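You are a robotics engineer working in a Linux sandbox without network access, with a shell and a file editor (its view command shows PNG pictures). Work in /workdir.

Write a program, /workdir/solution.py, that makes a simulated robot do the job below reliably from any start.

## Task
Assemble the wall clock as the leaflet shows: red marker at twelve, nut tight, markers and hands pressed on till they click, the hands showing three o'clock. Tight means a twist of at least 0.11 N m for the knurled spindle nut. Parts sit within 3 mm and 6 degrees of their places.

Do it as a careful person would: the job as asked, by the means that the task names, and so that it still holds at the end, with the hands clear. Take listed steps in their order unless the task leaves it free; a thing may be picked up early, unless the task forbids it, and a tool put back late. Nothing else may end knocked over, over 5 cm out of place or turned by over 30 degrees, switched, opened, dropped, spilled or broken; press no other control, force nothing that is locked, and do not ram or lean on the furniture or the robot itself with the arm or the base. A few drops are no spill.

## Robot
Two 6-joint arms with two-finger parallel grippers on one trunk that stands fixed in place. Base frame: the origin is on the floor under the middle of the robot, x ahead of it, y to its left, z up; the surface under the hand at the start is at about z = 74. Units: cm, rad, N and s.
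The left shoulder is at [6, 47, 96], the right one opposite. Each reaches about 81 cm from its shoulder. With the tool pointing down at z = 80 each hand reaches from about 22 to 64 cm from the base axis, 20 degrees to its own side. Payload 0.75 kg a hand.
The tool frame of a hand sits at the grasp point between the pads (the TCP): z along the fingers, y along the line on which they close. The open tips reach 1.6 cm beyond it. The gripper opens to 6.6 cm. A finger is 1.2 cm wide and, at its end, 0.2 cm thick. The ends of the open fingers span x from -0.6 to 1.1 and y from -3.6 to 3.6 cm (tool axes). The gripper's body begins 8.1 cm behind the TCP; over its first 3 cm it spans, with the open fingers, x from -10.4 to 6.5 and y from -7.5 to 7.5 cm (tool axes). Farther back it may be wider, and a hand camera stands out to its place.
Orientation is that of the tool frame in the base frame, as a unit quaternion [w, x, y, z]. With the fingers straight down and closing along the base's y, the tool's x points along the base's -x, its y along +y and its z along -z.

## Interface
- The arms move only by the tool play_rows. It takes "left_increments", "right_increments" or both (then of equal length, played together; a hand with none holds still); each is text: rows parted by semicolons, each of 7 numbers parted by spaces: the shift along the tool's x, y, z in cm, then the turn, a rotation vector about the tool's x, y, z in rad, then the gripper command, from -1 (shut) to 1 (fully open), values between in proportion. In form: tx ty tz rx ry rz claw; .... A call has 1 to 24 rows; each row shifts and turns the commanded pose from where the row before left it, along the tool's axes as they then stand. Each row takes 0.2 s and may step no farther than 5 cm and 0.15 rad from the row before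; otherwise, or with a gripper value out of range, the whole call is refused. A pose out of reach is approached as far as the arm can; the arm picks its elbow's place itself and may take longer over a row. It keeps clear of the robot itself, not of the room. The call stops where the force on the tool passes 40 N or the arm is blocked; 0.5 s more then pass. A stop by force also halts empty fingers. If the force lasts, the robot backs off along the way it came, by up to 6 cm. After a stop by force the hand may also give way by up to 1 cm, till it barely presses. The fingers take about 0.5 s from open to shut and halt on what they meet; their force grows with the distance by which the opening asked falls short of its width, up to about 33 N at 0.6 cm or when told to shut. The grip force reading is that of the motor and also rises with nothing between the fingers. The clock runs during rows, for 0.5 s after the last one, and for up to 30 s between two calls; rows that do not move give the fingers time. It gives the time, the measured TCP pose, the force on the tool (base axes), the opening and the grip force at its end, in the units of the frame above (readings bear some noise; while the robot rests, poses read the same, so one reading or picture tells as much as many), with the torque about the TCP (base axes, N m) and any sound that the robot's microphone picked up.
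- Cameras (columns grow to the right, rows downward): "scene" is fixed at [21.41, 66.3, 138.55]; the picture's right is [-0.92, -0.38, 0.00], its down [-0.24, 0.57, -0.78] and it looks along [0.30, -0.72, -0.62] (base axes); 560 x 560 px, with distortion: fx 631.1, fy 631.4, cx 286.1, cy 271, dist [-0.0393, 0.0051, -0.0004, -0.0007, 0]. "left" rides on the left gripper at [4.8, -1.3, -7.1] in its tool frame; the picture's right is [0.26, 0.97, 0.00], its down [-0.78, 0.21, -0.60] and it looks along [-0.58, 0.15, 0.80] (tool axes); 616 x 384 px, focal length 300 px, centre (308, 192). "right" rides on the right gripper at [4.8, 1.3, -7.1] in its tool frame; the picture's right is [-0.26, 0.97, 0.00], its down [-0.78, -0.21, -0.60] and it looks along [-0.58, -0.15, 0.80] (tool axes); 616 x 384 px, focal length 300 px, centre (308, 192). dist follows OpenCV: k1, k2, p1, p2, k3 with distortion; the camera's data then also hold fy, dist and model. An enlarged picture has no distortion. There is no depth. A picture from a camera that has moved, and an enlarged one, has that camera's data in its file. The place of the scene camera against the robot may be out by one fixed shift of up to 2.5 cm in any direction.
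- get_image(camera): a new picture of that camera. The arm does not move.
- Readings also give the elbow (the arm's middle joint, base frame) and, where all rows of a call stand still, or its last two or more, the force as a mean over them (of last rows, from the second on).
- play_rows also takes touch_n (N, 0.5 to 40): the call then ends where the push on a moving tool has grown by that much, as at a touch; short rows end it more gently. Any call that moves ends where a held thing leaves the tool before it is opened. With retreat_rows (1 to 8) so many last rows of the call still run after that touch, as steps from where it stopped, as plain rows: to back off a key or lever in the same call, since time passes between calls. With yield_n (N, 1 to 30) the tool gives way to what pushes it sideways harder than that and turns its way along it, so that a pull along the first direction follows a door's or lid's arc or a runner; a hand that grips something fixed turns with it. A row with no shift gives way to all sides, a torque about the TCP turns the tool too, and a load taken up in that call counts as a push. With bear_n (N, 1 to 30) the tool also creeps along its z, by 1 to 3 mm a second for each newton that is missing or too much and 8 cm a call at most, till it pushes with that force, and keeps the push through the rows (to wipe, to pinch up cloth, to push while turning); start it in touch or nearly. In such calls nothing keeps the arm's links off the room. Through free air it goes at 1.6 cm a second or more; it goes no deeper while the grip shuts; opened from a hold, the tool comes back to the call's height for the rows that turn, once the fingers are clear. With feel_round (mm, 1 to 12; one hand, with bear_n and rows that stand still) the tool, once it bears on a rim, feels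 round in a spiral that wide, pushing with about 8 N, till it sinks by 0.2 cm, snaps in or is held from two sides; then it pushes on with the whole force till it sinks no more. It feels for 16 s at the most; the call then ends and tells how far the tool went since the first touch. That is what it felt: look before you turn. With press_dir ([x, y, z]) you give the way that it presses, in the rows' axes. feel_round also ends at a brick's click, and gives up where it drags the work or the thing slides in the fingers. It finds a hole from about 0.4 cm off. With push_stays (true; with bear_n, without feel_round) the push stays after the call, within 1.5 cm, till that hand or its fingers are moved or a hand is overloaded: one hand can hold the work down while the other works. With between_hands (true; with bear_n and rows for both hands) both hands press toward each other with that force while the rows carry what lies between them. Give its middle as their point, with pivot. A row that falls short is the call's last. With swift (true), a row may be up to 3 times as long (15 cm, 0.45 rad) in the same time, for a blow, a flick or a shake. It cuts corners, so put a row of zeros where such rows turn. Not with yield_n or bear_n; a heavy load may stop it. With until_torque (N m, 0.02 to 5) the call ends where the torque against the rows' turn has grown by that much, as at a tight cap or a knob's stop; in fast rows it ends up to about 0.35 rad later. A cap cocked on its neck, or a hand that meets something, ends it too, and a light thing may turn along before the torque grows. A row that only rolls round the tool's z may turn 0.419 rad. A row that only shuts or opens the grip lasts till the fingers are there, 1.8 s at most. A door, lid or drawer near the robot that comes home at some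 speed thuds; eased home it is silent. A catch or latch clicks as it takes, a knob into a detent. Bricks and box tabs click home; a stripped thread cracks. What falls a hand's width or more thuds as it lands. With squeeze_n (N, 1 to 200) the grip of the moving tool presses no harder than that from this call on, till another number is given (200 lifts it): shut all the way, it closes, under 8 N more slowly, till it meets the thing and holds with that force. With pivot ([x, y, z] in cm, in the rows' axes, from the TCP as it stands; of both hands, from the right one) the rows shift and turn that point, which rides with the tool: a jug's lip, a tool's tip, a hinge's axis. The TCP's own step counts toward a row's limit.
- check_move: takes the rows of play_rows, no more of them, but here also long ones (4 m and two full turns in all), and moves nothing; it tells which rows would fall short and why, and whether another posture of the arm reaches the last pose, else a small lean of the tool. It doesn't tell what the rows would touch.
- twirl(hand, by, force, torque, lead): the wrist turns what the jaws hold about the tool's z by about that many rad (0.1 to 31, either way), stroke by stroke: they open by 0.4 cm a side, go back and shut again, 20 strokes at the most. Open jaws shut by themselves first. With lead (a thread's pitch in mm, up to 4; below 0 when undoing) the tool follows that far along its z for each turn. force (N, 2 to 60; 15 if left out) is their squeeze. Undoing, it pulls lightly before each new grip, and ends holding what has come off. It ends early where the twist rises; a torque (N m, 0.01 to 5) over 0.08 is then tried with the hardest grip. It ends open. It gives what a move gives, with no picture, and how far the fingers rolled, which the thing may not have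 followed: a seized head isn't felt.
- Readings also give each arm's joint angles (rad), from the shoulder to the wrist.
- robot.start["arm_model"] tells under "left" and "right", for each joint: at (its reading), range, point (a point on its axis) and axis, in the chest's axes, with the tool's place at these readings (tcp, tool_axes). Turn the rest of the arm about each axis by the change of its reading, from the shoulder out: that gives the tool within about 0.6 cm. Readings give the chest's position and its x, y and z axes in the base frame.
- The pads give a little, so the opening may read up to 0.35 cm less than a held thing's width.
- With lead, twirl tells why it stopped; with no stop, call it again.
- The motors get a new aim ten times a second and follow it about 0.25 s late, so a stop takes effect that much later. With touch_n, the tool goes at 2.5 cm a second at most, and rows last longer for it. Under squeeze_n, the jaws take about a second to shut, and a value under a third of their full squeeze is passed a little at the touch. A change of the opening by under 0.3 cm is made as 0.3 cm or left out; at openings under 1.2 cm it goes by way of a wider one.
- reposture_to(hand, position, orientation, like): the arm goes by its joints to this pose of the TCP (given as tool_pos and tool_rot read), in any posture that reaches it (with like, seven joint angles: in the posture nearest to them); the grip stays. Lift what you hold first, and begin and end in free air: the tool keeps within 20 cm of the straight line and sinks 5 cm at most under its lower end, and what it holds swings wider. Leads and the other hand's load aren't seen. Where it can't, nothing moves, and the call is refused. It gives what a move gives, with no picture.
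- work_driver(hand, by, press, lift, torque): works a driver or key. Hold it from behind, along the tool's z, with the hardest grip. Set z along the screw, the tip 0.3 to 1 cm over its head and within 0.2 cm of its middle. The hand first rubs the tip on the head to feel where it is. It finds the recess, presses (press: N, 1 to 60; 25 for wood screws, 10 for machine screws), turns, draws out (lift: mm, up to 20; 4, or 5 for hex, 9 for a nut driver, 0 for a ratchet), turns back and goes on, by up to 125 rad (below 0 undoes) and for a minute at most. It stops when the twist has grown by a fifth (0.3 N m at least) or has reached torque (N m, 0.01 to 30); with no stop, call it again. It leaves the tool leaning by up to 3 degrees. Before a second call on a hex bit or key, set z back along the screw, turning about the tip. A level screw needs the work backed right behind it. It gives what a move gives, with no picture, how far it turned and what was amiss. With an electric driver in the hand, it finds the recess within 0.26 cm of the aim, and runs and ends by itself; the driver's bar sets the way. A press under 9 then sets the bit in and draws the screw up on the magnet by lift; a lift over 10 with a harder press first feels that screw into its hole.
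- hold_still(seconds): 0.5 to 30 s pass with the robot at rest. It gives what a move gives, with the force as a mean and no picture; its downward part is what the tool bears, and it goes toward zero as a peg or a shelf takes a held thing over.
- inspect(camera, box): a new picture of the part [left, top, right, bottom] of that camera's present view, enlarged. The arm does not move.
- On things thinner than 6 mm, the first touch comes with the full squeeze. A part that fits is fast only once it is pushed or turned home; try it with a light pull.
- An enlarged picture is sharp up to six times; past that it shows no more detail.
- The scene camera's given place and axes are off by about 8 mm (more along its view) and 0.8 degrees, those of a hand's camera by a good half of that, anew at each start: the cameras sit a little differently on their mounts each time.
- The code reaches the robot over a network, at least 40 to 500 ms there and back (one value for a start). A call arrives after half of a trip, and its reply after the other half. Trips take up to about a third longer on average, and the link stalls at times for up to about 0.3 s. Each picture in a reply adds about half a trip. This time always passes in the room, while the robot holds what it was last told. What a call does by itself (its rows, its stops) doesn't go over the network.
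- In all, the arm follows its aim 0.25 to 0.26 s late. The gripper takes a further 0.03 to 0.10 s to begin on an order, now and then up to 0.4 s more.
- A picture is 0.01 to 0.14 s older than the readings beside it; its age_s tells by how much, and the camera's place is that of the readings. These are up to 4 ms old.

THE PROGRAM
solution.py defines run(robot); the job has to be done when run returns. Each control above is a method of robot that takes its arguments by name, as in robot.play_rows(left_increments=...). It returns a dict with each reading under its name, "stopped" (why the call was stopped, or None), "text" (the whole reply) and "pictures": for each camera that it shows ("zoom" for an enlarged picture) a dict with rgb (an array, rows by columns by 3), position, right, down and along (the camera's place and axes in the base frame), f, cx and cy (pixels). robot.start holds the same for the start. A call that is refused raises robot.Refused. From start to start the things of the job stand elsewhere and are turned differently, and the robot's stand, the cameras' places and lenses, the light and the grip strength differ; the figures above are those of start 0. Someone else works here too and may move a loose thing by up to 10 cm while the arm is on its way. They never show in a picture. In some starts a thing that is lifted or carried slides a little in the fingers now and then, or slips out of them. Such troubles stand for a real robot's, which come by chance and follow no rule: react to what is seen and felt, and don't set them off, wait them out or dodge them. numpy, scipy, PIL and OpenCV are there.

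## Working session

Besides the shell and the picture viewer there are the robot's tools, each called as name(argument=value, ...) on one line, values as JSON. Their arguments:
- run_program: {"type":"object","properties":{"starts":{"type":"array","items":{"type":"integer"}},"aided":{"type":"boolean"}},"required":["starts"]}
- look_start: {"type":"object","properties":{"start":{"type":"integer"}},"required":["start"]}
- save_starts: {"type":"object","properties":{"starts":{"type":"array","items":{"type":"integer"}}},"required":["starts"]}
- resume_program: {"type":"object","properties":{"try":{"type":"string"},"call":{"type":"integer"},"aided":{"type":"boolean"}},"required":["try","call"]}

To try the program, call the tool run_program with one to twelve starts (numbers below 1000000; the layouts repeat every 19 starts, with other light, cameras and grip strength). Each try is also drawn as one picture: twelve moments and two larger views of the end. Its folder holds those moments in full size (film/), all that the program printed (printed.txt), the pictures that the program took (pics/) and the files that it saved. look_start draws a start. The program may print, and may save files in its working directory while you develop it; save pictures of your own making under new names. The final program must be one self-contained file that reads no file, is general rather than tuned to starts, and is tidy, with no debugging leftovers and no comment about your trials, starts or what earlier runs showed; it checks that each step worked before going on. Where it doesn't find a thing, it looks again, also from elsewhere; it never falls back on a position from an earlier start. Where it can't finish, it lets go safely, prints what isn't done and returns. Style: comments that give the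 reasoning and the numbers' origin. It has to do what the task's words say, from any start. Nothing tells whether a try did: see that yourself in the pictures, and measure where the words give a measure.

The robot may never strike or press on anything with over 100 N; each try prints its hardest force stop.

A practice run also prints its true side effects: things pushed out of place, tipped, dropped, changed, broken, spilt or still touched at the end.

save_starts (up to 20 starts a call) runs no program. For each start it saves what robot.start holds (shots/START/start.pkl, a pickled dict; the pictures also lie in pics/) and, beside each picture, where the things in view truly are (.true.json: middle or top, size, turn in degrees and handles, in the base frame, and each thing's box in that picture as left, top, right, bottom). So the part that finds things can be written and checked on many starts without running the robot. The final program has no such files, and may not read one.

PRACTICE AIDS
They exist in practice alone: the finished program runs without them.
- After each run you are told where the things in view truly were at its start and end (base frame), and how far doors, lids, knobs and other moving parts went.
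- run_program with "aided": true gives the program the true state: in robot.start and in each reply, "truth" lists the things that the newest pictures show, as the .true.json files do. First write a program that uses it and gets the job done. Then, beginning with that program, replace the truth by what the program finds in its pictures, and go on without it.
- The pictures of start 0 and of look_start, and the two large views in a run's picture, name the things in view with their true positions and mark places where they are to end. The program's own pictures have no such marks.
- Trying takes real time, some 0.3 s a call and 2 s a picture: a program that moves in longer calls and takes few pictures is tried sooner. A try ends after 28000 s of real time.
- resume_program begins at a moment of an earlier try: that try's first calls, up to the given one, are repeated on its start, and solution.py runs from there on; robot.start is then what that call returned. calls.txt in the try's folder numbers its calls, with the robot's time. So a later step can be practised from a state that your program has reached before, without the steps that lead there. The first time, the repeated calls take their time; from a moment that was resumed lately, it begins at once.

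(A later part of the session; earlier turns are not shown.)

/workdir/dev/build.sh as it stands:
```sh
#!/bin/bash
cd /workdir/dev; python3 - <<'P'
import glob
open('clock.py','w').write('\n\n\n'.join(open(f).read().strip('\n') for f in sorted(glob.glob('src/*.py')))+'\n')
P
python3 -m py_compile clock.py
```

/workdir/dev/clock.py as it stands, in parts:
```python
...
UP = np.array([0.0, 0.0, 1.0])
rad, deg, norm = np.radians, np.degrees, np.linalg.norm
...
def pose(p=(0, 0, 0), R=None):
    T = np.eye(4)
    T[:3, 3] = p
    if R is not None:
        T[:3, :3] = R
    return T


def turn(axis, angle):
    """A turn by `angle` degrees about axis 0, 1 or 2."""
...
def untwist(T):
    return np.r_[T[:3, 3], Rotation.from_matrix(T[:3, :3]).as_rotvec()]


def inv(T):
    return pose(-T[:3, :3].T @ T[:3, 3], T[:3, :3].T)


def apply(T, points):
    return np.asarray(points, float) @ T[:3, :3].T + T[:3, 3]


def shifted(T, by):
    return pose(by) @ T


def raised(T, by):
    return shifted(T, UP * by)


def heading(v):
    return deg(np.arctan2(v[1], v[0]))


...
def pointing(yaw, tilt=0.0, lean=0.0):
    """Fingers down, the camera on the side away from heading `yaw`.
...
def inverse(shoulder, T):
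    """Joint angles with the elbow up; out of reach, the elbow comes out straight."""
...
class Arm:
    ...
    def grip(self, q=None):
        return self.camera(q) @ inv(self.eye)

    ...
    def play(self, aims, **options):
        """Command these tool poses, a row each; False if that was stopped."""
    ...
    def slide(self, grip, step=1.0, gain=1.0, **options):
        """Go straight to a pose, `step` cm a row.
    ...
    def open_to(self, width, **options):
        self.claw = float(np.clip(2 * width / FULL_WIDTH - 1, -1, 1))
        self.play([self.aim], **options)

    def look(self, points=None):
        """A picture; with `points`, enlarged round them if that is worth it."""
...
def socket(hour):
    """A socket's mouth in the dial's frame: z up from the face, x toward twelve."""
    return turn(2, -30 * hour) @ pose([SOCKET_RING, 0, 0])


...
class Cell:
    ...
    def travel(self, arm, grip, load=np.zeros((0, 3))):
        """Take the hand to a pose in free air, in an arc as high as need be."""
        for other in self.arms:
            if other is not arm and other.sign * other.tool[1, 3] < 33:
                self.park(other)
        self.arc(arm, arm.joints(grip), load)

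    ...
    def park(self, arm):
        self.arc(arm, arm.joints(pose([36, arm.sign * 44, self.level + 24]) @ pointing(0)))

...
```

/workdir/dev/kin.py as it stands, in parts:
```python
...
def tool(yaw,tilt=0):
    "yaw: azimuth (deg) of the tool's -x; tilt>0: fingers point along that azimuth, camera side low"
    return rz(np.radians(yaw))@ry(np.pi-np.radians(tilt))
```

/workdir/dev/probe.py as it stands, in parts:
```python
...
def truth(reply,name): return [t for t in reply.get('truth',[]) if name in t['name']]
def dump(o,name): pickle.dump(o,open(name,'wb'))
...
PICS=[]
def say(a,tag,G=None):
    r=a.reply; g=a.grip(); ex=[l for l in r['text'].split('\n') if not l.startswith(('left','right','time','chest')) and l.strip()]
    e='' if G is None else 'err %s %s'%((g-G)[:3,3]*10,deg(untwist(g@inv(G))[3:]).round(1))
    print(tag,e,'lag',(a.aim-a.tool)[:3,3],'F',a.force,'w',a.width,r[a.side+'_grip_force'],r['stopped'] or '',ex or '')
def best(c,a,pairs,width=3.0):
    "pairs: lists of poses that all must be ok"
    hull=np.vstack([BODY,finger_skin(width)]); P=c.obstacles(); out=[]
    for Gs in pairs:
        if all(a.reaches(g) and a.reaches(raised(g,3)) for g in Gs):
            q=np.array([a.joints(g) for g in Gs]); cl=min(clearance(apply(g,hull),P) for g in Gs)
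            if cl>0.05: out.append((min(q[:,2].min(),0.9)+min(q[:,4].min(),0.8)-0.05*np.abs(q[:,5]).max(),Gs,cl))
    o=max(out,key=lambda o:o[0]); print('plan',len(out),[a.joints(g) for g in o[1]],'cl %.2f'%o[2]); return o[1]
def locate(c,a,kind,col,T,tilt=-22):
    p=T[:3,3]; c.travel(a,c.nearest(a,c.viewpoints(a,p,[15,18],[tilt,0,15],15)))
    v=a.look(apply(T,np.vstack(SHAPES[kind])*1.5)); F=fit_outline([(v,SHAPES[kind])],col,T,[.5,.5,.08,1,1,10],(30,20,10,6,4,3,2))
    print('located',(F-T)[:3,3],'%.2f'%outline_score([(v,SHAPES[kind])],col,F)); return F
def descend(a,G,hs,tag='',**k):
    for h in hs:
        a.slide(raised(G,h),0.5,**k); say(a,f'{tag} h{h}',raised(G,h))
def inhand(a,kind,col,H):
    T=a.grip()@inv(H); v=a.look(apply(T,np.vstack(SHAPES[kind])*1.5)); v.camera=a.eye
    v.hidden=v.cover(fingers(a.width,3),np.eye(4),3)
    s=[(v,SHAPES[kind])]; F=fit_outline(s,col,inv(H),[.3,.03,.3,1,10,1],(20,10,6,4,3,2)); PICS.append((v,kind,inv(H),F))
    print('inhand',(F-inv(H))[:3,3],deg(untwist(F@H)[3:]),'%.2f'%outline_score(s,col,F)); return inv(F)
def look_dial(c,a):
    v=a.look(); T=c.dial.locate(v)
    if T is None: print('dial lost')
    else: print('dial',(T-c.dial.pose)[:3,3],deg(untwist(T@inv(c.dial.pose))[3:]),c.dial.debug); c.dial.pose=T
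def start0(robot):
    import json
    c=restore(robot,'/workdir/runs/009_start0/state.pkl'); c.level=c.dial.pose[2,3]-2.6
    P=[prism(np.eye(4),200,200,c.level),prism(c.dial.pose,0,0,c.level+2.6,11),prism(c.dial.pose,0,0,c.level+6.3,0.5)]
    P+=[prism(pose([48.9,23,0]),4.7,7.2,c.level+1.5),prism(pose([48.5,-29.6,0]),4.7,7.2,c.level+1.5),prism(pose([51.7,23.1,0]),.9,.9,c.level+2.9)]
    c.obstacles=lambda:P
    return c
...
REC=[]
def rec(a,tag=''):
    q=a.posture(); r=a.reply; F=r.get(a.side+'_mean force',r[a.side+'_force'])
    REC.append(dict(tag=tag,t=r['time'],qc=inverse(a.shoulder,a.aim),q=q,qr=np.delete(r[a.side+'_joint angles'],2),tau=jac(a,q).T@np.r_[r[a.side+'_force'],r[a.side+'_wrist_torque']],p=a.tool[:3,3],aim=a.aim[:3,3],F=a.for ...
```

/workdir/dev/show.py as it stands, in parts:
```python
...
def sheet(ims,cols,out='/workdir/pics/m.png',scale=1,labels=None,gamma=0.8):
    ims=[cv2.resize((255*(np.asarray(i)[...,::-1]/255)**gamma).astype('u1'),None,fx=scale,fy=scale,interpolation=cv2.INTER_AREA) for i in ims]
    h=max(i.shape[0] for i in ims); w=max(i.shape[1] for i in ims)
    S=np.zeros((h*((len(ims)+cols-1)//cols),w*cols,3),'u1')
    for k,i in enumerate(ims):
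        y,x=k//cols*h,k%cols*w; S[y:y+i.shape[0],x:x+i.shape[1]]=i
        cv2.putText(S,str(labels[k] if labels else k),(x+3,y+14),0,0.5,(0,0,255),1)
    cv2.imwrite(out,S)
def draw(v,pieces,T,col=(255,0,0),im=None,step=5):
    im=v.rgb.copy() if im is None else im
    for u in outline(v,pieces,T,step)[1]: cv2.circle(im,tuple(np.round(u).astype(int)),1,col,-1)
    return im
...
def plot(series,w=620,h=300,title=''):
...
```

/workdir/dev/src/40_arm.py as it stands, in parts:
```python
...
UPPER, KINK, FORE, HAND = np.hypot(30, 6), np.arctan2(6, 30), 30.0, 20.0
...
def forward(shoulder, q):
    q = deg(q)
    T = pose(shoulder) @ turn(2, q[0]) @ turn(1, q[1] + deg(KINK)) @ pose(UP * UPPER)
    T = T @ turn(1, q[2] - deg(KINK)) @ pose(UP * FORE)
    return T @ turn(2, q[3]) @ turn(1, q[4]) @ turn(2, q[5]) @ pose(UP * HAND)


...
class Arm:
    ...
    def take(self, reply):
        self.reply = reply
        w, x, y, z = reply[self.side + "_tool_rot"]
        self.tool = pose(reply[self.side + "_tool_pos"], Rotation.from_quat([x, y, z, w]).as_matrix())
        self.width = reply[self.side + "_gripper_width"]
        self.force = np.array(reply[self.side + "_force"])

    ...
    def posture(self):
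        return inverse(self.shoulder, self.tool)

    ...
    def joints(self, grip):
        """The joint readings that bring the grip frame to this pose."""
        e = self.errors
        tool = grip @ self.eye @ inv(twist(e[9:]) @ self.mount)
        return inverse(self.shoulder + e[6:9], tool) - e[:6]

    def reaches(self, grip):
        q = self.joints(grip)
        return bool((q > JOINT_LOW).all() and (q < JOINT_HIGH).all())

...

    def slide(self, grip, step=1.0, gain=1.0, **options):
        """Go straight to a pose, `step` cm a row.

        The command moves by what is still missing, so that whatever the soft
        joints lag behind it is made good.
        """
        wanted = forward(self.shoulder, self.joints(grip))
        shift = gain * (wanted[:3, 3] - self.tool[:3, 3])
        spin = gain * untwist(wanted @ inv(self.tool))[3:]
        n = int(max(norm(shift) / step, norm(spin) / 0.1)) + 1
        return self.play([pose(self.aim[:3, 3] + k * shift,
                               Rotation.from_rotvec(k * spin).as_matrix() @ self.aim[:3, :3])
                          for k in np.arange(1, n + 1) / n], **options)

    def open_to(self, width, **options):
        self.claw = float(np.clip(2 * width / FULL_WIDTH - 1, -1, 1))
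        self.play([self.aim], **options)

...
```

```bash
cd /workdir; python3 - <<'P'
import sys; sys.path.insert(0,'/workdir/dev')
from show import *
R=pickle.load(open('/workdir/runs/013_start0/rec.pkl','rb')); ims=[]
for j in (1,2,0,4,3,5):
    E=[r for r in R if r['tag']==j]; qc,q,tau=(np.array([r[k] for r in E]) for k in('qc','q','tau')); n=np.arange(len(E))
    ims+=[plot([(n,1e3*(qc[:,j]-qc[0,j])),(n,1e3*(q[:,j]-qc[0,j]))]+[(n,1e3*(q[:,k]-q[0,k])) for k in (1,2) if k!=j],470,title=f'j{j} cmd blue, q red mrad'),plot([(1e3*(qc-q)[:,j],tau[:,j])],470,title='tau vs lag')]
E=[r for r in R if r['tag']==6]; qc,q,tau=(np.array([r[k] for r in E]) for k in('qc','q','tau')); t=[r['t'] for r in E]
ims+=[plot([(t,1e3*(qc-q)[:,j]) for j in range(6)],470,title='hold lag'),plot([(t,tau[:,j]) for j in range(6)],470,title='hold tau')]
sheet(ims,4,gamma=1)
P
```

```text
(no output)
```

View /workdir/pics/m.png

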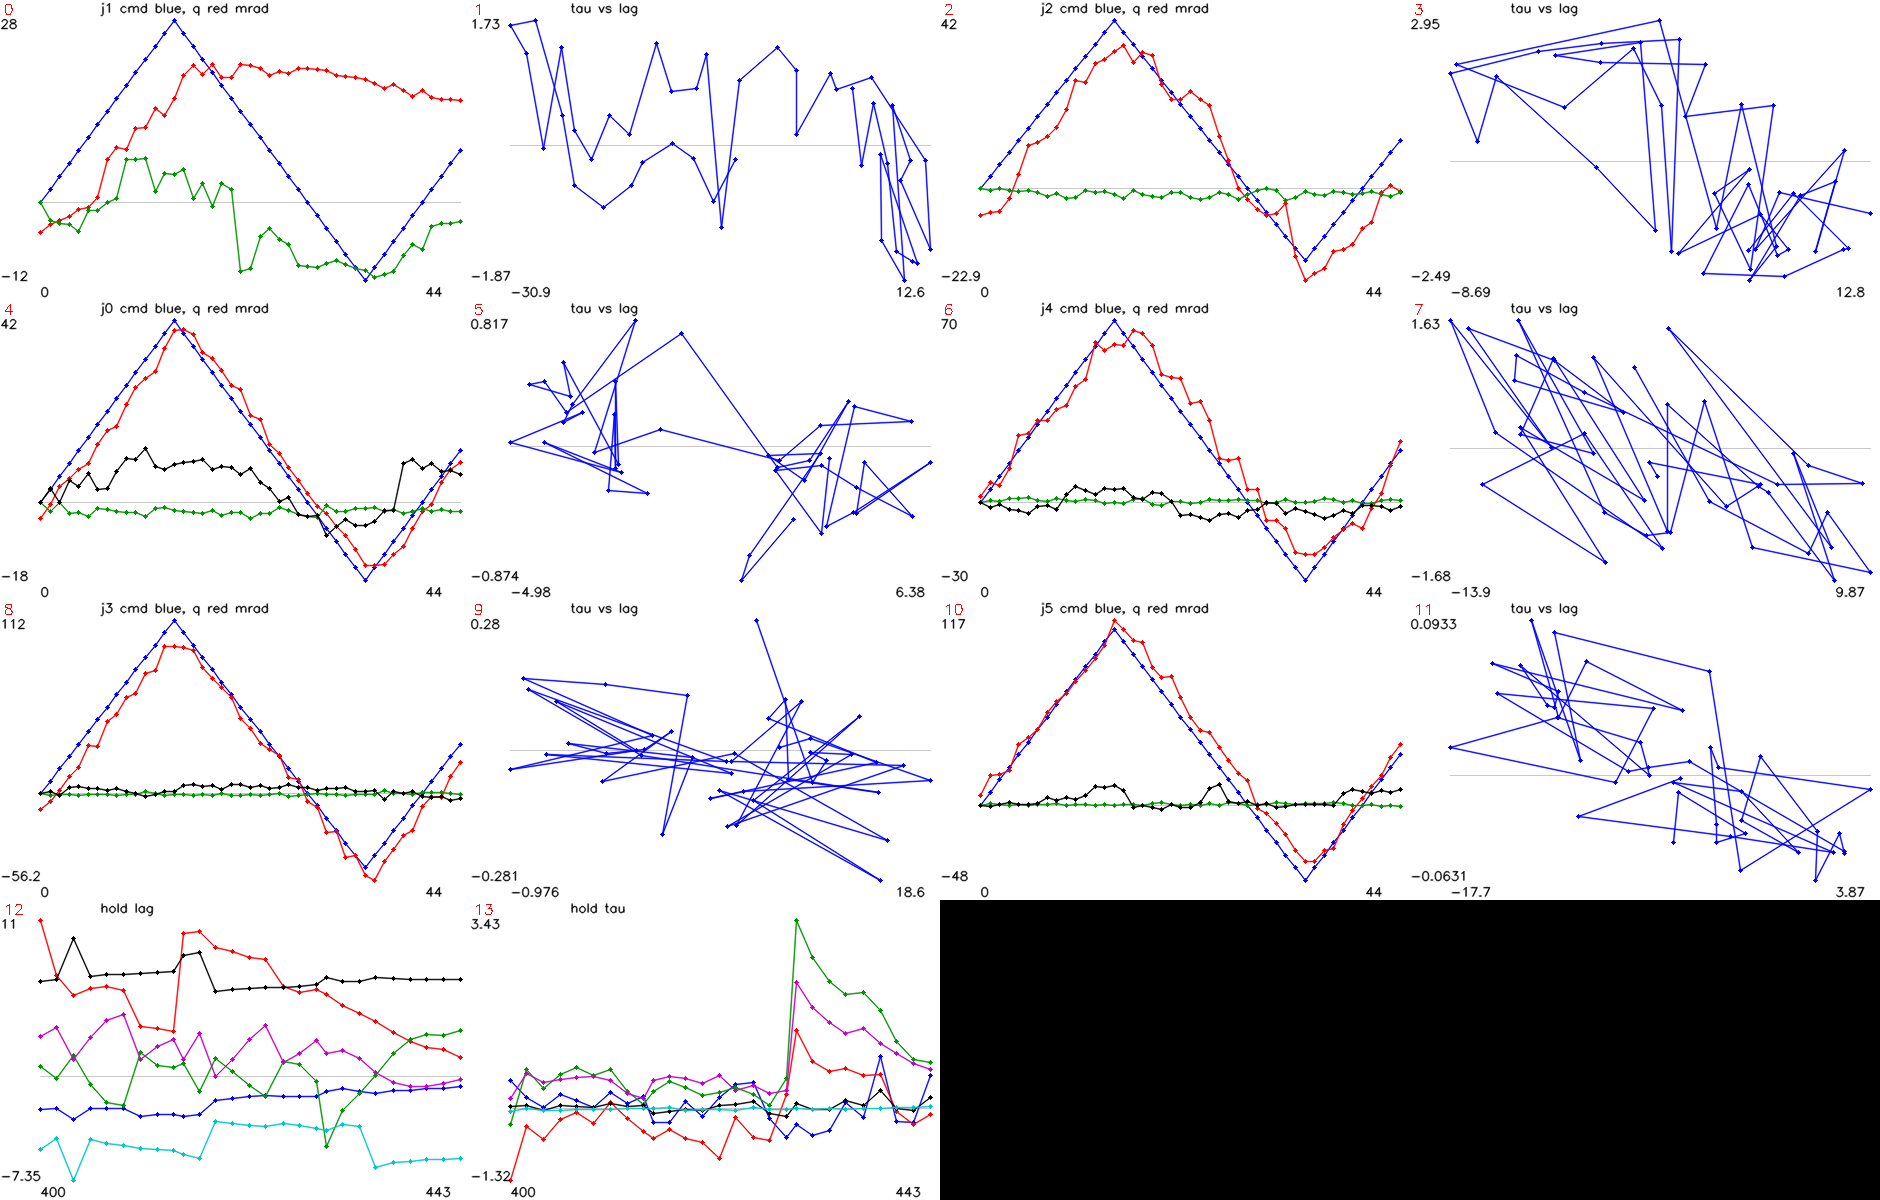

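```bash
cd /workdir; python3 - <<'P'
import sys; sys.path.insert(0,'/workdir/dev')
from show import *
R=pickle.load(open('/workdir/runs/013_start0/rec.pkl','rb')); ims=[]
for r in R: r['qr']=r['qr']*[-1,1,1,-1,1,-1]
print([r['qr'] for r in R[-3:]],[list(r['p']) for r in R[-3:]])
for j in (1,2,0,4):
    E=[r for r in R if r['tag']==j]; qc,q,tau,p,aim=(np.array([r[k] for r in E]) for k in('qc','qr','tau','p','aim')); n=np.arange(len(E))
    ims+=[plot([(n,1e3*(qc[:,j]-qc[0,j])),(n,1e3*(q[:,j]-qc[0,j]))]+[(n,1e3*(q[:,k]-q[0,k])) for k in (1,2,4) if k!=j],470,title=f'j{j} cmd blue, q read red mrad'),plot([(n,10*(p-p[0])[:,k]) for k in range(3)],470,title='p mm')]
E=[r for r in R if r['tag']==6]; qc,q,tau,p,aim=(np.array([r[k] for r in E]) for k in('qc','qr','tau','p','aim')); t=[r['t'] for r in E]
ims+=[plot([(t,1e3*(qc-q)[:,j]) for j in range(6)],470,title='hold lag'),plot([(t,10*(p-aim)[:,j]) for j in range(3)],470,title='hold p-aim')]
sheet(ims,4,gamma=1)
P
```

```text
[array([-0.68,  0.82,  1.11, -0.17,  1.  ,  0.59]), array([-0.68,  0.82,  1.11, -0.17,  1.01,  0.59]), array([-0.68,  0.82,  1.11, -0.17,  1.01,  0.59])] [[np.float64(49.35), np.float64(8.0), np.float64(82.23)], [np.float64(49.35), np.float64(8.0), np.float64(82.22)], [np.float64(49.35), np.float64(7.99), np.float64(82.2)]]
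```

View /workdir/pics/m.png

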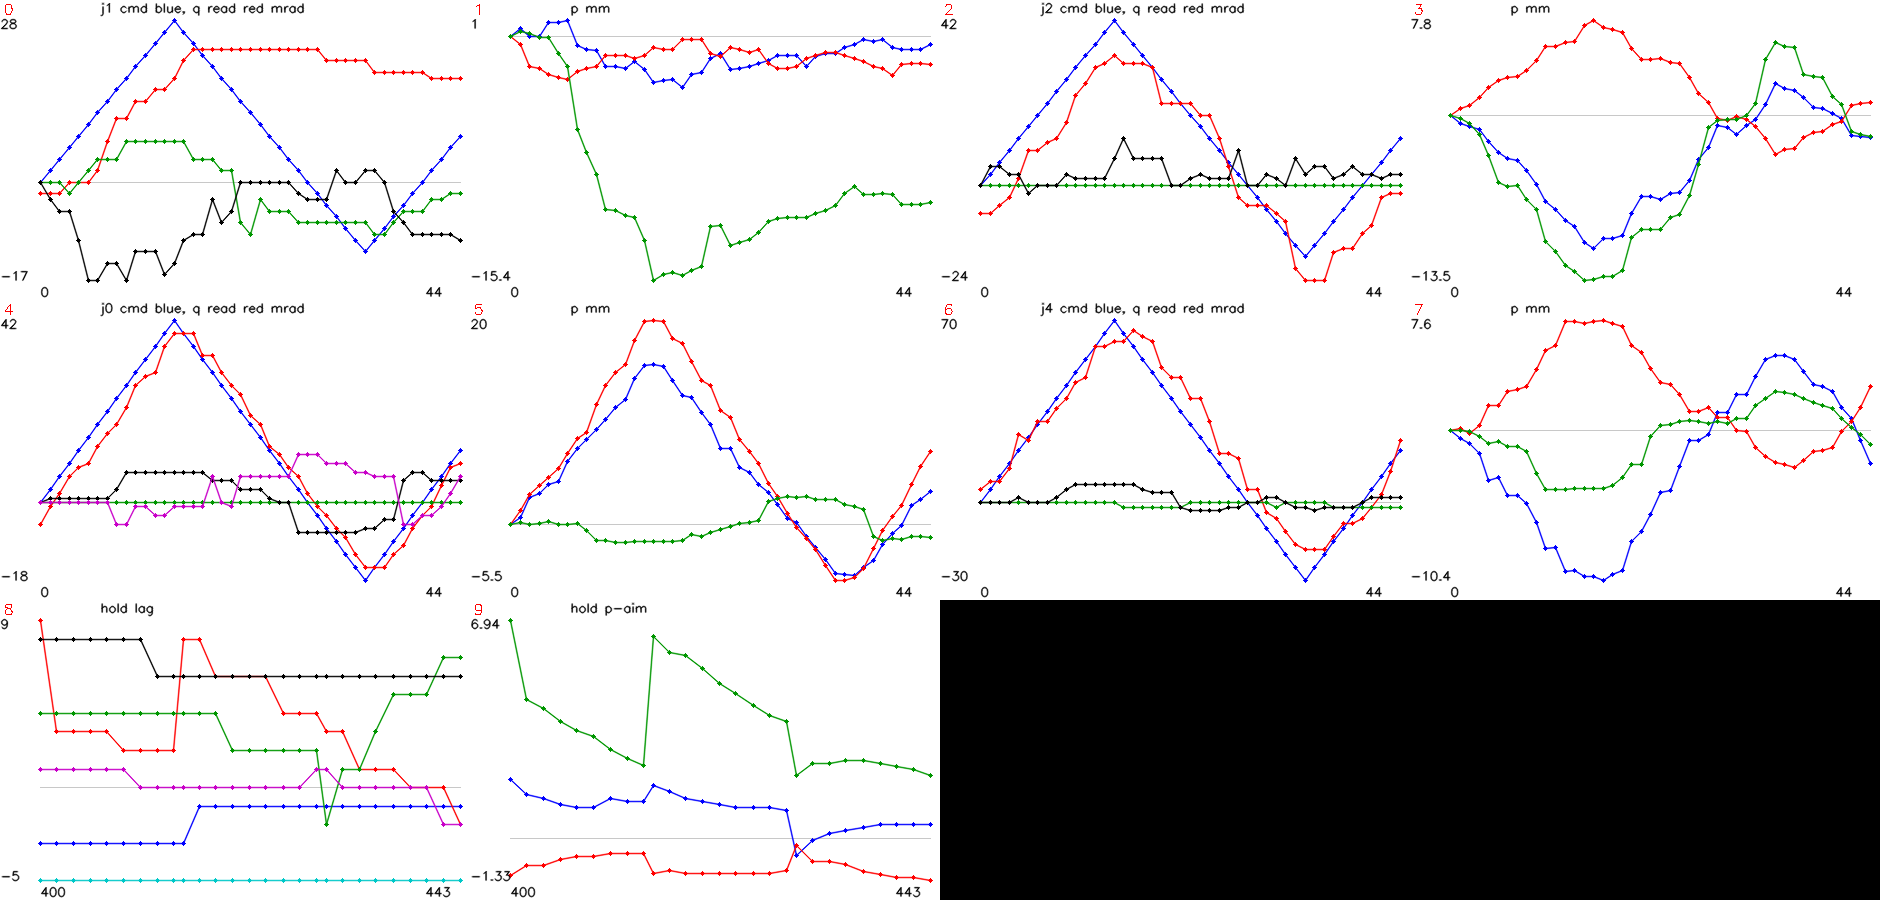

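```bash
cd /workdir; python3 - <<'P'
s=open('dev/probe.py').read()
s=s.replace("""    print(tag,e,'lag',(a.aim-a.tool)[:3,3],'F',a.force,""","""    rec(a,tag); k=REC[-1]
    print(tag,e,'lag',((k['qc']-k['q'])*1e3).round().astype(int),'tau',k['tau'].round(1),'F',a.force.round(),""").replace("(g-G)[:3,3]*10,deg(untwist(g@inv(G))[3:]).round(1)","((g-G)[:3,3]*10).round(1),deg(norm(untwist(g@inv(G))[3:])).round(1)")
s=s.replace("a.slide(raised(G,h),0.5,**k);","a.slide(raised(G,min(h,(a.grip()-G)[2,3])),0.5,**k);")
open('dev/probe.py','w').write(s)
P
cat > solution.py <<'P'
import sys; sys.path.insert(0,'/workdir/dev')
from probe import *
def run(robot):
    c=start0(robot); L,R=c.arms; a=L; lv=c.level
    for n,(T,hour) in enumerate(((pose([51.6,17.9,lv+1.5]),8),(pose([41.9,10.2,lv+.8])@turn(2,59)@turn(1,90)@pose([0,0,-.2]),7),(pose([50.5,8.5,lv+.8])@turn(2,103)@turn(1,90)@pose([0,0,-.2]),10))):
        if n==1: break
        T=locate(c,a,'round','black',T); mid=apply(T,[0,0,.85])
        if n==0: Gs=[pose(mid)@pointing(y,t)@pose([0,0,.35]) for y in range(0,360,20) for t in (15,)]
        else: Gs=[pose(mid)@pointing(heading(T[:,2])+y,t)@pose([0,0,.35]) for y,t in ((0,-41),(180,49))]
        S=c.dial.pose@socket(hour)
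        G,P=best(c,a,[(g,S@turn(2,s)@inv(T)@g) for g in Gs for s in range(0,360,15)]); H=inv(T)@G; spin=inv(S)@P@inv(H)
        a.open_to(3.0); c.travel(a,raised(G,4)); descend(a,G,(2.2,1.0,0.4,0),'pick')
        a.open_to(0); say(a,'shut',G); H=inv(T)@a.grip(); H=H@pose([0,apply(inv(H),[0,0,.85])[1],0]); a.slide(raised(G,4)); say(a,'up')
        c.travel(a,raised(S@spin@H,5)); look_dial(c,a); inhand(a,'round','black',H); S=c.dial.pose@socket(hour); P=S@spin@H
        descend(a,P,(3,2,1.5,1.2,0.8,0.4,0),'put'); PICS.append((a.look(),))
        for k in range(8):
            a.play([raised(a.aim,-.25),raised(a.aim,-.5)]); say(a,'press',P)
            if 'click' in a.reply['text']: break
        PICS.append((a.look(),))
        a.play([raised(a.aim,.5*k)]); say(a,'ease',P); a.open_to(3); say(a,'open',P); a.slide(raised(P,5)); look_dial(c,a); PICS.append((a.look(),))
        print([ (t['centre'],t['tilt'],t['foot_top_z']) for t in truth(robot.get_image(camera='left'),'round') if t['centre'][2]>77])
    dump(PICS,'pics.pkl')
P
```

```text
(no output)
```

resume_program(try="runs/009_start0", call=80, aided=true)

```text
start 0: the program ran to its end; ended at 182 s after 36 calls; force stops 0; side effects: none; picture: runs/014_start0/film.png
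truly, at the start (base frame, cm): terrazzo clock dial middle [49.3, -5.9, 78.0], turned -91.0 degrees; centre rosette middle [61.9, 10.0, 76.3], turned -91.0 degrees; round hour marker middle [41.8, 10.1, 75.7], turned -31.0 degrees; round hour marker middle [46.0, 31.8, 75.7], turned 119.0 degrees; yellow square hour marker middle [51.6, 23.0, 76.6], turned -91.0 degrees; round hour marker middle [50.4, 8.4, 75.7], turned 13.0 degrees; round hour marker middle [51.5, 17.8, 76.6], turned -91.0 degrees; green square hour marker middle [51.1, -24.4, 76.6], turned -91.0 degrees; round hour marker middle [41.1, -21.5, 75.7], turned -43.0 degrees; round hour marker middle [40.0, -28.5, 75.7], turned -66.0 degrees; blue square hour marker middle [37.9, 17.8, 75.8], turned -143.0 degrees; round hour marker middle [54.4, -31.9, 75.7], turned -90.0 degrees; round hour marker middle [51.0, -34.8, 76.6], turned -91.0 degrees; red square hour marker middle [42.0, -37.3, 75.8], turned -66.0 degrees; knurled spindle nut middle [62.0, 18.5, 76.4], turned -91.0 degrees; short hour hand middle [62.5, -20.3, 76.3], turned -56.0 degrees
truly, at the end (base frame, cm): terrazzo clock dial middle [49.3, -5.9, 78.0], turned -91.0 degrees; centre rosette middle [62.0, 10.0, 76.3], turned -91.0 degrees; round hour marker middle [41.8, 10.1, 75.7], turned -31.0 degrees; round hour marker middle [46.0, 31.8, 75.7], turned 119.0 degrees; yellow square hour marker middle [51.6, 23.0, 76.6], turned -91.0 degrees; round hour marker middle [50.4, 8.4, 75.7], turned 13.0 degrees; round hour marker middle [45.3, 1.0, 78.3], turned -166.0 degrees; green square hour marker middle [51.1, -24.4, 76.6], turned -91.0 degrees; round hour marker middle [41.2, -21.5, 75.7], turned -43.0 degrees; round hour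 marker middle [40.0, -28.5, 75.7], turned -66.0 degrees; blue square hour marker middle [37.9, 17.8, 75.8], turned -143.0 degrees; round hour marker middle [54.4, -31.9, 75.7], turned -90.0 degrees; round hour marker middle [51.0, -34.8, 76.6], turned -91.0 degrees; red square hour marker middle [42.0, -37.3, 75.8], turned -66.0 degrees; knurled spindle nut middle [62.0, 18.5, 76.4], turned -91.0 degrees; short hour hand middle [62.5, -20.3, 76.3], turned -56.0 degrees
-1. -5.] w 1.45 32.3  
dial [-0.02 -0.01 -0.02] [-0.05  0.03  0.01] (np.int64(226), np.float64(0.2550008660698116))
inhand [-0.17 -0.01  0.06] [  1.29 -11.88  -0.07] 1.00
put h3 err [ 0.4 -1.6  3.8] 0.4 lag [-2 10  5  3 -6  2] tau [-0.2 -1.  -0.4 -0.1  0.1 -0. ] F [-0. -0.  2.] w 1.45 33.5  
put h2 err [-0.1 -1.3  2.3] 0.5 lag [-1 14  4  5 -5 -4] tau [ 0.5 -1.5 -1.1  0.  -0.3 -0. ] F [ 2. -1.  2.] w 1.45 33.2  
put h1.5 err [-0.4 -0.8 -2. ] 0.3 lag [ 0  9  8  8 -5 -9] tau [-0.1 -1.3 -0.7 -0.1  0.   0. ] F [ 0. -0.  2.] w 1.45 33.0  
put h1.2 err [-0.3  0.6 -1.7] 0.3 lag [ 0  6  8  6 -6 -4] tau [-0.1 -1.3 -1.2 -0.1 -0.4 -0. ] F [ 2. -2.  2.] w 1.45 32.7  
put h0.8 err [-0.3  0.6  1.8] 0.4 lag [  0  10   9   3 -13   5] tau [ 0.5 -1.4 -0.5  0.   0.2  0. ] F [0. 1. 3.] w 1.45 32.4  
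put h0.4 err [0.3 0.5 4.5] 0.2 lag [ -2  16  12   5 -25   0] tau [-0.4 -6.5 -1.8 -0.4  1.3  0. ] F [-5.  5. 14.] w 1.45 33.1  
put h0 err [ 0.9 -3.6  8.5] 0.9 lag [  1  29  14   7 -25  -2] tau [-0.8 -7.2 -1.5 -0.4  1.8  0. ] F [-8.  7. 16.] w 1.45 33.0  
press err [ 1.3 -5.5  8.1] 1.4 lag [  1  37  14  10 -24  -2] tau [-1.1 -8.  -0.7 -0.4  2.8  0. ] F [-12.  11.  18.] w 1.45 33.2  
press err [ 1.8 -8.6  7. ] 2.1 lag [  5  43  14  10 -17  -1] tau [ -1.  -10.6  -4.7  -0.7   0.4  -0. ] F [-4.  2. 20.] w 1.45 33.6  
press err [  2.6 -11.2   6. ] 2.7 lag [  6  48  15  13 -13   1] tau [ -0.6 -10.4  -4.1  -0.6   0.8  -0. ] F [-5.  5. 20.] w 1.45 33.2  
press err [  3.  -13.3   4.9] 3.2 lag [  7  55  15  16 -11  -1] tau [ -2.4 -10.8  -4.6  -1.1   0.5  -0. ] F [-6.  2. 20.] w 1.45 32.8  
press err [  3.7 -15.9   2.3] 3.7 lag [ 9 56 19 17 -8 -2] tau [ -2.  -10.8  -4.5  -0.9   0.5  -0. ] F [-6.  2. 20.] w 1.45 33.6  
press err [  4.1 -17.9  -0.5] 3.9 lag [ 11  56  28  16 -14   1] tau [ -1.8 -12.1  -5.7  -1.    0.   -0. ] F [-4.  1. 22.] w 1.45 33.0  
press err [  4.2 -18.   -0.6] 4.0 lag [ 10  66  24  17 -18   0] tau [ -1.9 -14.2  -5.2  -1.    1.3   0. ] F [-10.   7.  27.] w 1.45 33.3  
press err [  4.4 -18.1  -0.7] 4.1 lag [ 11  76  21  13 -24   3] tau [ -1.4 -15.4  -4.6  -0.9   2.3  -0.1] F [-12.  11.  31.] w 1.45 33.2  
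ease err [  1.9 -11.7  -0.6] 2.1 lag [ 7 12 29 14 -1 -2] tau [-0.6 -7.8 -6.3 -0.8 -2.4 -0.1] F [ 5. -8. 10.] w 1.45 33.7  
open err [ 4.2 -8.1 -0.5] 2.1 lag [ 1 17 21 14  2 -5] tau [-0.2 -7.5 -7.  -0.7 -3.  -0. ] F [  9. -11.   9.] w 3.01 0.1  
dial [0.02 0.01 0.  ] [-0.02  0.04 -0.07] (np.int64(128), np.float64(0.23921457157728465))
[([45.3, 1.0, 78.3], 90, [77.2, 79.4])]
```

```bash
cd /workdir; head -9 runs/014_start0/printed.txt; python3 - <<'P'
import sys; sys.path.insert(0,'/workdir/dev')
from show import *
P=pickle.load(open('/workdir/runs/014_start0/pics.pkl','rb')); ims=[]
for p in P:
    if len(p)>1: ims.append(draw(p[0],SHAPES[p[1]],p[3],(255,0,0),draw(p[0],SHAPES[p[1]],p[2],(0,255,0))))
    else: ims.append(cv2.resize(p[0].rgb[50:242,154:462],None,fx=2,fy=2))
sheet(ims,2,gamma=.6)
P
ls runs/014_start0/pics runs/014_start0/film | head -50; grep -o '"name": "round hour marker", "centre": \[4[45][^}]*' runs/014_start0/pics/*true* | cut -c1-220
```

```text
located [0.04 0.01 0.  ] 0.77
plan 204 [array([-0.61,  0.74,  1.41,  0.17,  0.81, -0.83]), array([-0.8 ,  0.89,  1.06, -0.2 ,  0.98,  0.55])] cl 0.39
pick h2.2 err [ 2.1 -1.6  3.4] 0.3 lag [ -5   7  12  22 -12 -22] tau [ 0.2 -1.4 -0.9  0.1 -0.  -0. ] F [ 1. -0.  3.] w 2.99 0.1  
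pick h1.0 err [-0.8 -0.9 -1.1] 0.3 lag [ -1   8   6  14  -5 -10] tau [-0.5 -1.1 -0.2 -0.2  0.3 -0. ] F [-2. -0.  3.] w 2.99 0.0  
pick h0.4 err [-0.5 -1.2  1.7] 0.3 lag [ 3 12  4  8 -4 -1] tau [-0.1 -1.1 -0.9  0.  -0.2  0. ] F [ 1. -1.  2.] w 2.99 0.2  
pick h0 err [-0.9  0.6 -1.9] 0.3 lag [ 3  9  2  8 -5  2] tau [-0.7 -1.1 -0.2 -0.2  0.3 -0. ] F [-2. -0.  3.] w 2.99 0.1  
shut err [-1.9 -0.2 -2.6] 0.7 lag [  2   8   2  19  -5 -16] tau [ 0.1 -0.4  1.6  0.   1.1  0. ] F [-6.  4.  3.] w 1.45 33.2  
up  lag [  2 -33  -7  17   5  -9] tau [-0.4  2.3  1.  -0.3 -0.2 -0.1] F [ 0. -1. -5.] w 1.45 32.3  
dial [-0.02 -0.01 -0.02] [-0.05  0.03  0.01] (np.int64(226), np.float64(0.2550008660698116))
runs/014_start0/film:
00_134s.png
01_143s.png
02_143s.png
03_150s.png
04_150s.png
05_159s.png
06_159s.png
07_169s.png
08_169s.png
09_178s.png
10_178s.png
11_182s.png

runs/014_start0/pics:
104_zoom.json
104_zoom.png
116_left.json
116_left.png
117_zoom.json
117_zoom.png
126_left.json
126_left.png
136_left.json
136_left.png
141_left.json
141_left.png
142_left.json
142_left.png
143_left.json
143_left.pnggrep: runs/014_start0/pics/*true*: No such file or directory
```

View /workdir/pics/m.png

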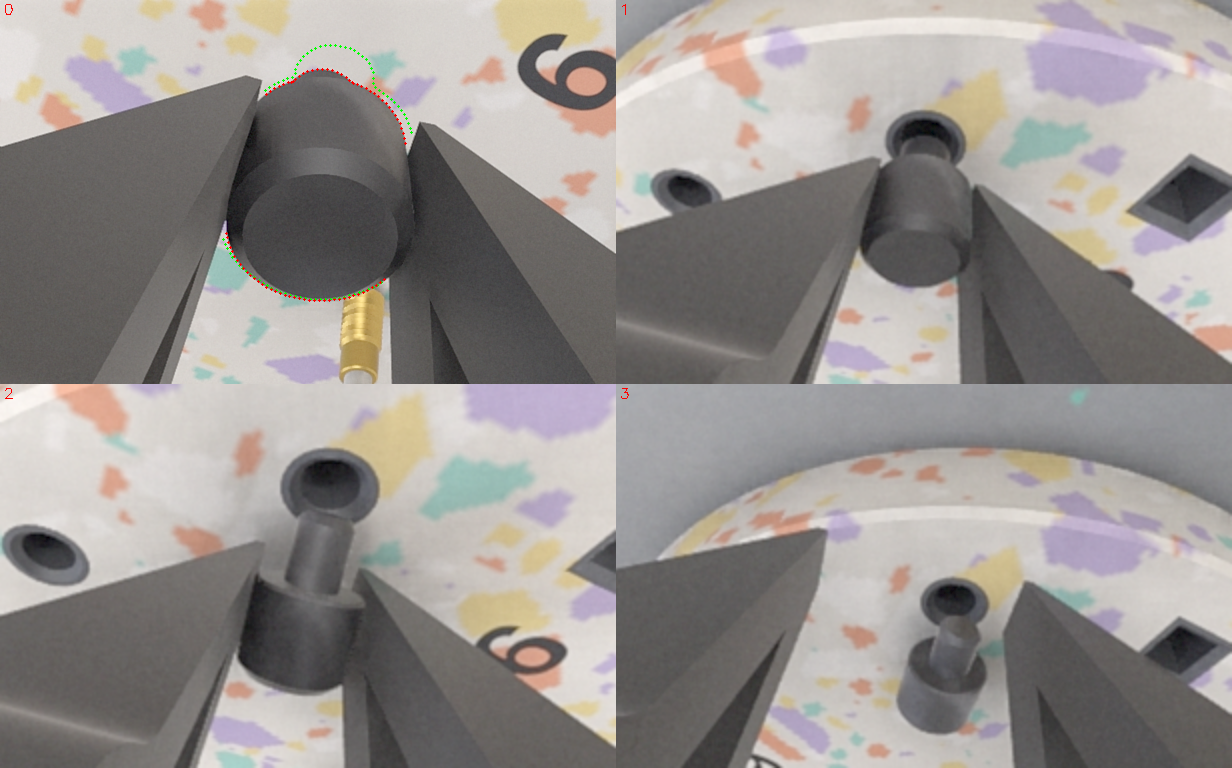

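```bash
cd /workdir
python3 - <<'P'
import sys; sys.path.insert(0,'/workdir/dev')
from show import *
ims=[]
for s in (0,10,13):
  L=pickle.load(open(f'/workdir/runs/005_start{s}/log.pkl','rb'))
  for h,sg in (('left',1),('right',-1)):
    S=np.array([6,47*sg,96.]); Q=[];C=[];Rr=[]
    for e in L:
        if e['kind']!='move' or e['h']!=h: continue
        r=e['r']; w,x,y,z=r[h+'_tool_rot']; T=pose(r[h+'_tool_pos'],Rotation.from_quat([x,y,z,w]).as_matrix())
        Q.append(inverse(S,T)); C.append(inverse(S,pose(e['p'],e['R']))); Rr.append(norm((T[:3,3]-12*T[:3,2]-S)[:2]))
    Q,C,Rr=map(np.array,(Q,C,Rr)); lag=(C-Q)[1:]*1e3; d=np.diff(C,axis=0)
    print(s,h,' | '.join('%3.0f±%2.0f %3.0f±%2.0f'%(np.median(a),np.std(a),np.median(b),np.std(b)) for a,b in ((lag[d[:,j]>.04,j],lag[d[:,j]<-.04,j]) for j in range(6))))
    if h=='left' or s==0:
        o=np.argsort(Rr[1:]); u=o[d[o,1]>.04]; v=o[d[o,1]<-.04]; ims.append(plot([(Rr[1:][u],lag[u,1]),(Rr[1:][v],lag[v,1])],470))
sheet(ims,4,gamma=1)
P
```

```text
0 left   3± 3  -5± 2 |  10±11 -34± 7 |  11± 6 -12±22 |   9± 4   0± 3 |   7±10  -8± 4 |   2± 7  -6± 8
0 right   1± 2  -3± 2 |   7±17 -33± 6 |  16± 6   2±32 |   3± 4  -3± 3 |  -1±17 -12± 5 |   5± 4  -7± 6
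10 left   4±115  -2±116 |   9±227 -39±360 |  16±565  -5±366 |   8±263  -3±176 |   1±272 -10±424 |   5±763  -5±425
10 right   2± 2  -4± 2 |  10± 5 -28± 5 |   5± 5  -7±10 |   2± 3  -3± 3 |   5± 6  -6± 4 |   6± 4  -5± 4
13 left   3± 2  -3± 1 |  15± 9 -28± 6 |   5± 4  -9±15 |   2± 3  -4± 5 |   6± 8  -4± 5 |   7± 5  -6± 5
13 right   4± 2  -2± 2 |   2± 9 -35± 5 |  14±10   0±14 |   2± 5  -3± 7 |  -2± 9  -7± 6 |   8± 4  -5± 7
```

View /workdir/pics/m.png

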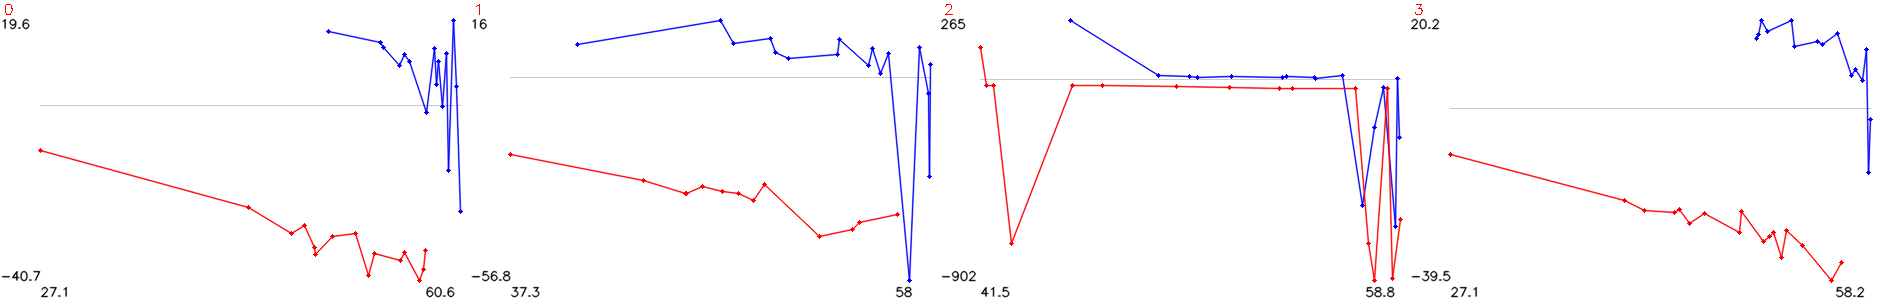

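```bash
cd /workdir; python3 - <<'P'
import sys; sys.path.insert(0,'/workdir/dev')
from show import *
rows=[]
for s in (0,10,13):
  L=pickle.load(open(f'/workdir/runs/005_start{s}/log.pkl','rb'))
  for h,sg in (('left',1),('right',-1)):
    if s==10 and h=='left': continue
    S=np.array([6,47*sg,96.]); prev=None
    for e in L:
        if e['kind']!='move' or e['h']!=h: continue
        r=e['r']; w,x,y,z=r[h+'_tool_rot']; T=pose(r[h+'_tool_pos'],Rotation.from_quat([x,y,z,w]).as_matrix()); A=pose(e['p'],e['R'])
        q,c=inverse(S,T),inverse(S,A)
        if prev is not None and c[2]<1.15: rows.append(np.r_[c[2],c[4],np.sign(c-prev)[1:3],(c-q)[[1,2,4]]*1e3,(T-A)[:3,3]*10,norm(r[h+'_force'][:2])])
        prev=c
rows=np.array(sorted(rows,key=lambda r:r[0])); np.set_printoptions(precision=2)
for r in rows[::2]: print('%.2f %.2f dir %2d %2d lag %4d %4d %4d  err %3d %3d %3d F %d'%tuple(r))
P
```

```text
0.28 1.81 dir  1 -1 lag   -2    9   -7  err  -1   0   1 F 8
0.33 1.79 dir  1 -1 lag  -27   66  -33  err   0   1   3 F 7
0.36 1.86 dir  1 -1 lag   20  -38   20  err   0   0   1 F 13
0.38 1.78 dir  1 -1 lag    6   -6    4  err   0   0   1 F 11
0.40 1.57 dir  1 -1 lag   11  -16    9  err   0  -1   3 F 13
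0.41 1.51 dir  1 -1 lag   19  -28   12  err  -1   0   3 F 9
0.48 1.85 dir  1 -1 lag    1    0    7  err   0   0   0 F 9
0.49 1.65 dir  1 -1 lag    1    4    0  err   1   0   2 F 15
0.52 1.68 dir  1 -1 lag    8   -5    4  err   0   1   3 F 17
0.55 1.70 dir  1 -1 lag    3    2    0  err   0   0   2 F 17
0.56 1.68 dir  1 -1 lag    8   -2    1  err  -1   0   4 F 17
0.60 1.70 dir  1  1 lag   -7   40  -15  err   1   3   7 F 0
0.63 1.72 dir  1 -1 lag    1    0    0  err   1   0   1 F 17
0.64 1.63 dir  1 -1 lag    9   -4    0  err  -1   0   3 F 17
0.65 1.35 dir  1 -1 lag    0   11   -7  err   0   0   3 F 14
0.67 1.70 dir  1 -1 lag   -2    9   -1  err   0   1   1 F 11
0.69 1.77 dir -1  1 lag  -39    9   -5  err   1   0 -18 F 2
0.72 1.42 dir -1  1 lag  -38   16   -7  err   0  -1 -16 F 17
0.73 1.60 dir -1  1 lag  -34   14   -8  err   1   0 -14 F 16
0.75 1.52 dir  1  1 lag   -4   33  -18  err   1   1   6 F 0
0.77 1.56 dir -1  1 lag   -6    4   -6  err  -2   1  -2 F 0
0.80 1.60 dir  1 -1 lag   17  -21    7  err  -2  -1   2 F 14
0.80 1.56 dir  1 -1 lag   -5   16   -7  err   1   0   1 F 15
0.82 1.29 dir  1 -1 lag   -1   14   -7  err   0   0   4 F 4
0.83 1.66 dir  1 -1 lag    8   -4    1  err   0   0   2 F 15
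0.84 1.58 dir -1  1 lag  -35   10   -4  err   0   1 -16 F 16
0.88 1.54 dir  1 -1 lag    5   -7    9  err   2  -1   0 F 13
0.88 1.47 dir  1 -1 lag  -16    2   -3  err  -1   0  -8 F 3
0.90 1.42 dir -1  1 lag  -38   13   -8  err   1  -2 -17 F 15
0.91 1.48 dir  1 -1 lag   15  -12    6  err  -1   0   4 F 14
0.92 1.19 dir -1  1 lag  -40   21  -11  err   1   0 -16 F 14
0.95 1.63 dir  1 -1 lag    5   -1    4  err   0   0   2 F 11
0.95 1.63 dir  1 -1 lag    8    0   -2  err   1  -1   4 F 11
0.95 1.39 dir -1 -1 lag  -35    0   -2  err  -1   0 -19 F 1
0.97 1.42 dir  1 -1 lag   14  -15    8  err   1   1   3 F 13
0.98 1.48 dir  1 -1 lag   20  -19    7  err   0   3   4 F 13
0.98 1.60 dir -1  1 lag  -33   13   -8  err   0   0 -13 F 15
0.99 1.63 dir -1  1 lag  -32    6    0  err   1   1 -14 F 8
1.04 1.38 dir -1  1 lag  -42   22  -15  err   0   0 -16 F 15
1.06 1.31 dir  1 -1 lag    6    1   -6  err   0   0   3 F 12
1.06 1.44 dir  1 -1 lag   12  -16   11  err  -1   0   1 F 12
1.09 1.24 dir -1  1 lag  -39   11   -3  err  -3   0 -19 F 14
1.10 0.90 dir  1 -1 lag   10  -15   14  err  -2  -1   1 F 11
1.11 1.43 dir  1 -1 lag   10   -4    3  err   0   0   4 F 11
1.12 1.08 dir  1 -1 lag   14  -17    7  err  -2   0   2 F 10
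1.13 0.97 dir -1  1 lag  -32    8   -5  err  -3  -1 -17 F 13
```

```bash
cd /workdir; python3 - <<'P'
s=open('dev/src/40_arm.py').read()
a=s.index('    def slide('); b=s.index('    def open_to(')
s=s[:a]+'''    def slide(self, grip, step=1.0, **options):
        """Go straight to a pose, `step` cm a row.

        The command moves by what is still missing, so that whatever the soft
        joints lag behind it is made good.
        """
        wanted = forward(self.shoulder, self.joints(grip))
        shift, spin = (wanted - self.tool)[:3, 3], untwist(wanted @ inv(self.tool))[3:]
        n = int(max(norm(shift) / step, norm(spin) / 0.1)) + 1
        return self.play([pose(self.aim[:3, 3] + k * shift,
                               Rotation.from_rotvec(k * spin).as_matrix() @ self.aim[:3, :3])
                          for k in np.arange(1, n + 1) / n], **options)

    def lift(self, by):
        """Go straight up.

        The shoulder sticks till its command is some 0.03 rad ahead. It gets
        that lead first, or the other joints would drag the hand sideways.
        """
        q = self.posture()
        lead = -0.033 * norm((self.tool[:3, 3] - self.shoulder)[:2]) / 55
        n = int(by / 0.7) + 2
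        return self.play([forward(self.shoulder, inverse(self.shoulder, raised(self.tool, h)) + [0, lead, 0, 0, 0, 0])
                          for h in np.linspace(0, by, n)])

    def steer(self, grip, point, height, step=0.5, **options):
        """One step down toward `height` above a pose, and to right over it.

        What counts is where `point` (grip frame) gets to. Its last millimetres
        sideways are made by the wrist alone, whose joints stick the least; and
        the hand never goes up, as the shoulder would not follow.
        """
        miss = apply(grip, point) - apply(self.grip(), point)
        sink = min(miss[2] + height, 0)
        miss[2] = 0
        if norm(miss) > 0.4:
            return self.slide(raised(grip, self.height_over(grip, point) + sink), step, **options)
        wrist, along = self.aim[:3, 3] - HAND * self.aim[:3, 2], self.aim[:3, 2]
        miss[2] = -miss @ along / min(along[2], -0.6)
        spin = np.cross(along, miss) / (HAND + 1.5 + point[2])
        n = int(-sink / step) + 1
        return self.play([pose(wrist + k * sink * UP, Rotation.from_rotvec(min(1, k * n) * spin).as_matrix())
                          @ shifted(self.aim, -wrist) for k in np.arange(1, n + 1) / n], **options)

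    def height_over(self, grip, point):
        return (apply(self.grip(), point) - apply(grip, point))[2]

    def off_line(self, grip, point):
        return norm((apply(self.grip(), point) - apply(grip, point))[:2])

'''+s[b:]
open('dev/src/40_arm.py','w').write(s)
P
dev/build.sh; cat > solution.py <<'P'
import sys; sys.path.insert(0,'/workdir/dev')
from probe import *
def run(robot):
    c=start0(robot); L,R=c.arms; a=L; lv=c.level; pt=np.array([0,0,1.])
    c.park(R)
    def e(G,h): return '%4.1f %4.1f %4.1f'%tuple((apply(a.grip(),pt)-apply(G,pt)-UP*h)*10)
    for p,y,t in (((45,2),-50,0),((45,4),-50,0),((45,8),-50,0),((45,2),-50,20),((52,2),-20,45),((48,4),-90,49),((38,2),30,45),((38,10),130,-41),((45,30),60,-41),((60,12),-10,35)):
        G=pose([*p,lv+7])@pointing(y,t)
        if not a.reaches(raised(G,4)): print('no',a.joints(G))
        c.travel(a,raised(G,4)); o=[]
        for h in (2.5,1.5,0.8): a.steer(G,pt,h); o.append(e(G,h))
        for k in range(3): a.steer(G,pt,0.8); o.append(e(G,.8))
        a.steer(G,pt,0.2,step=.2); o.append(e(G,.2))
        G=a.grip(); a.lift(1); o.append('L '+e(G,1))
        print('q2 %.2f'%a.joints(G)[2],' |'.join(o))
    G=pose([42,-4,lv+2.6])@pointing(-40,25); a.open_to(0); c.travel(a,raised(G,3)); a.steer(G,pt*0,1); say(a,'pre',G); aim=a.aim
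    a.steer(G,pt*0,-1,step=.1,touch_n=3); say(a,'touch',G); a.play([a.aim]); say(a,'still',G)
    a.slide(raised(G,5)); say(a,'up',G); a.slide(raised(G,2)); say(a,'down',G)
    T=forward(a.shoulder,a.joints(raised(G,2))); x,y,z,w=Rotation.from_matrix(T[:3,:3]).as_quat()
    a.take(robot.reposture_to(hand='left',position=list(T[:3,3]),orientation=[w,x,y,z])); a.aim=T; say(a,'repost',G)
    a.slide(raised(G,5)); say(a,'up',G); a.slide(raised(G,2)); say(a,'down',G)
P
```

```text
(no output)
```

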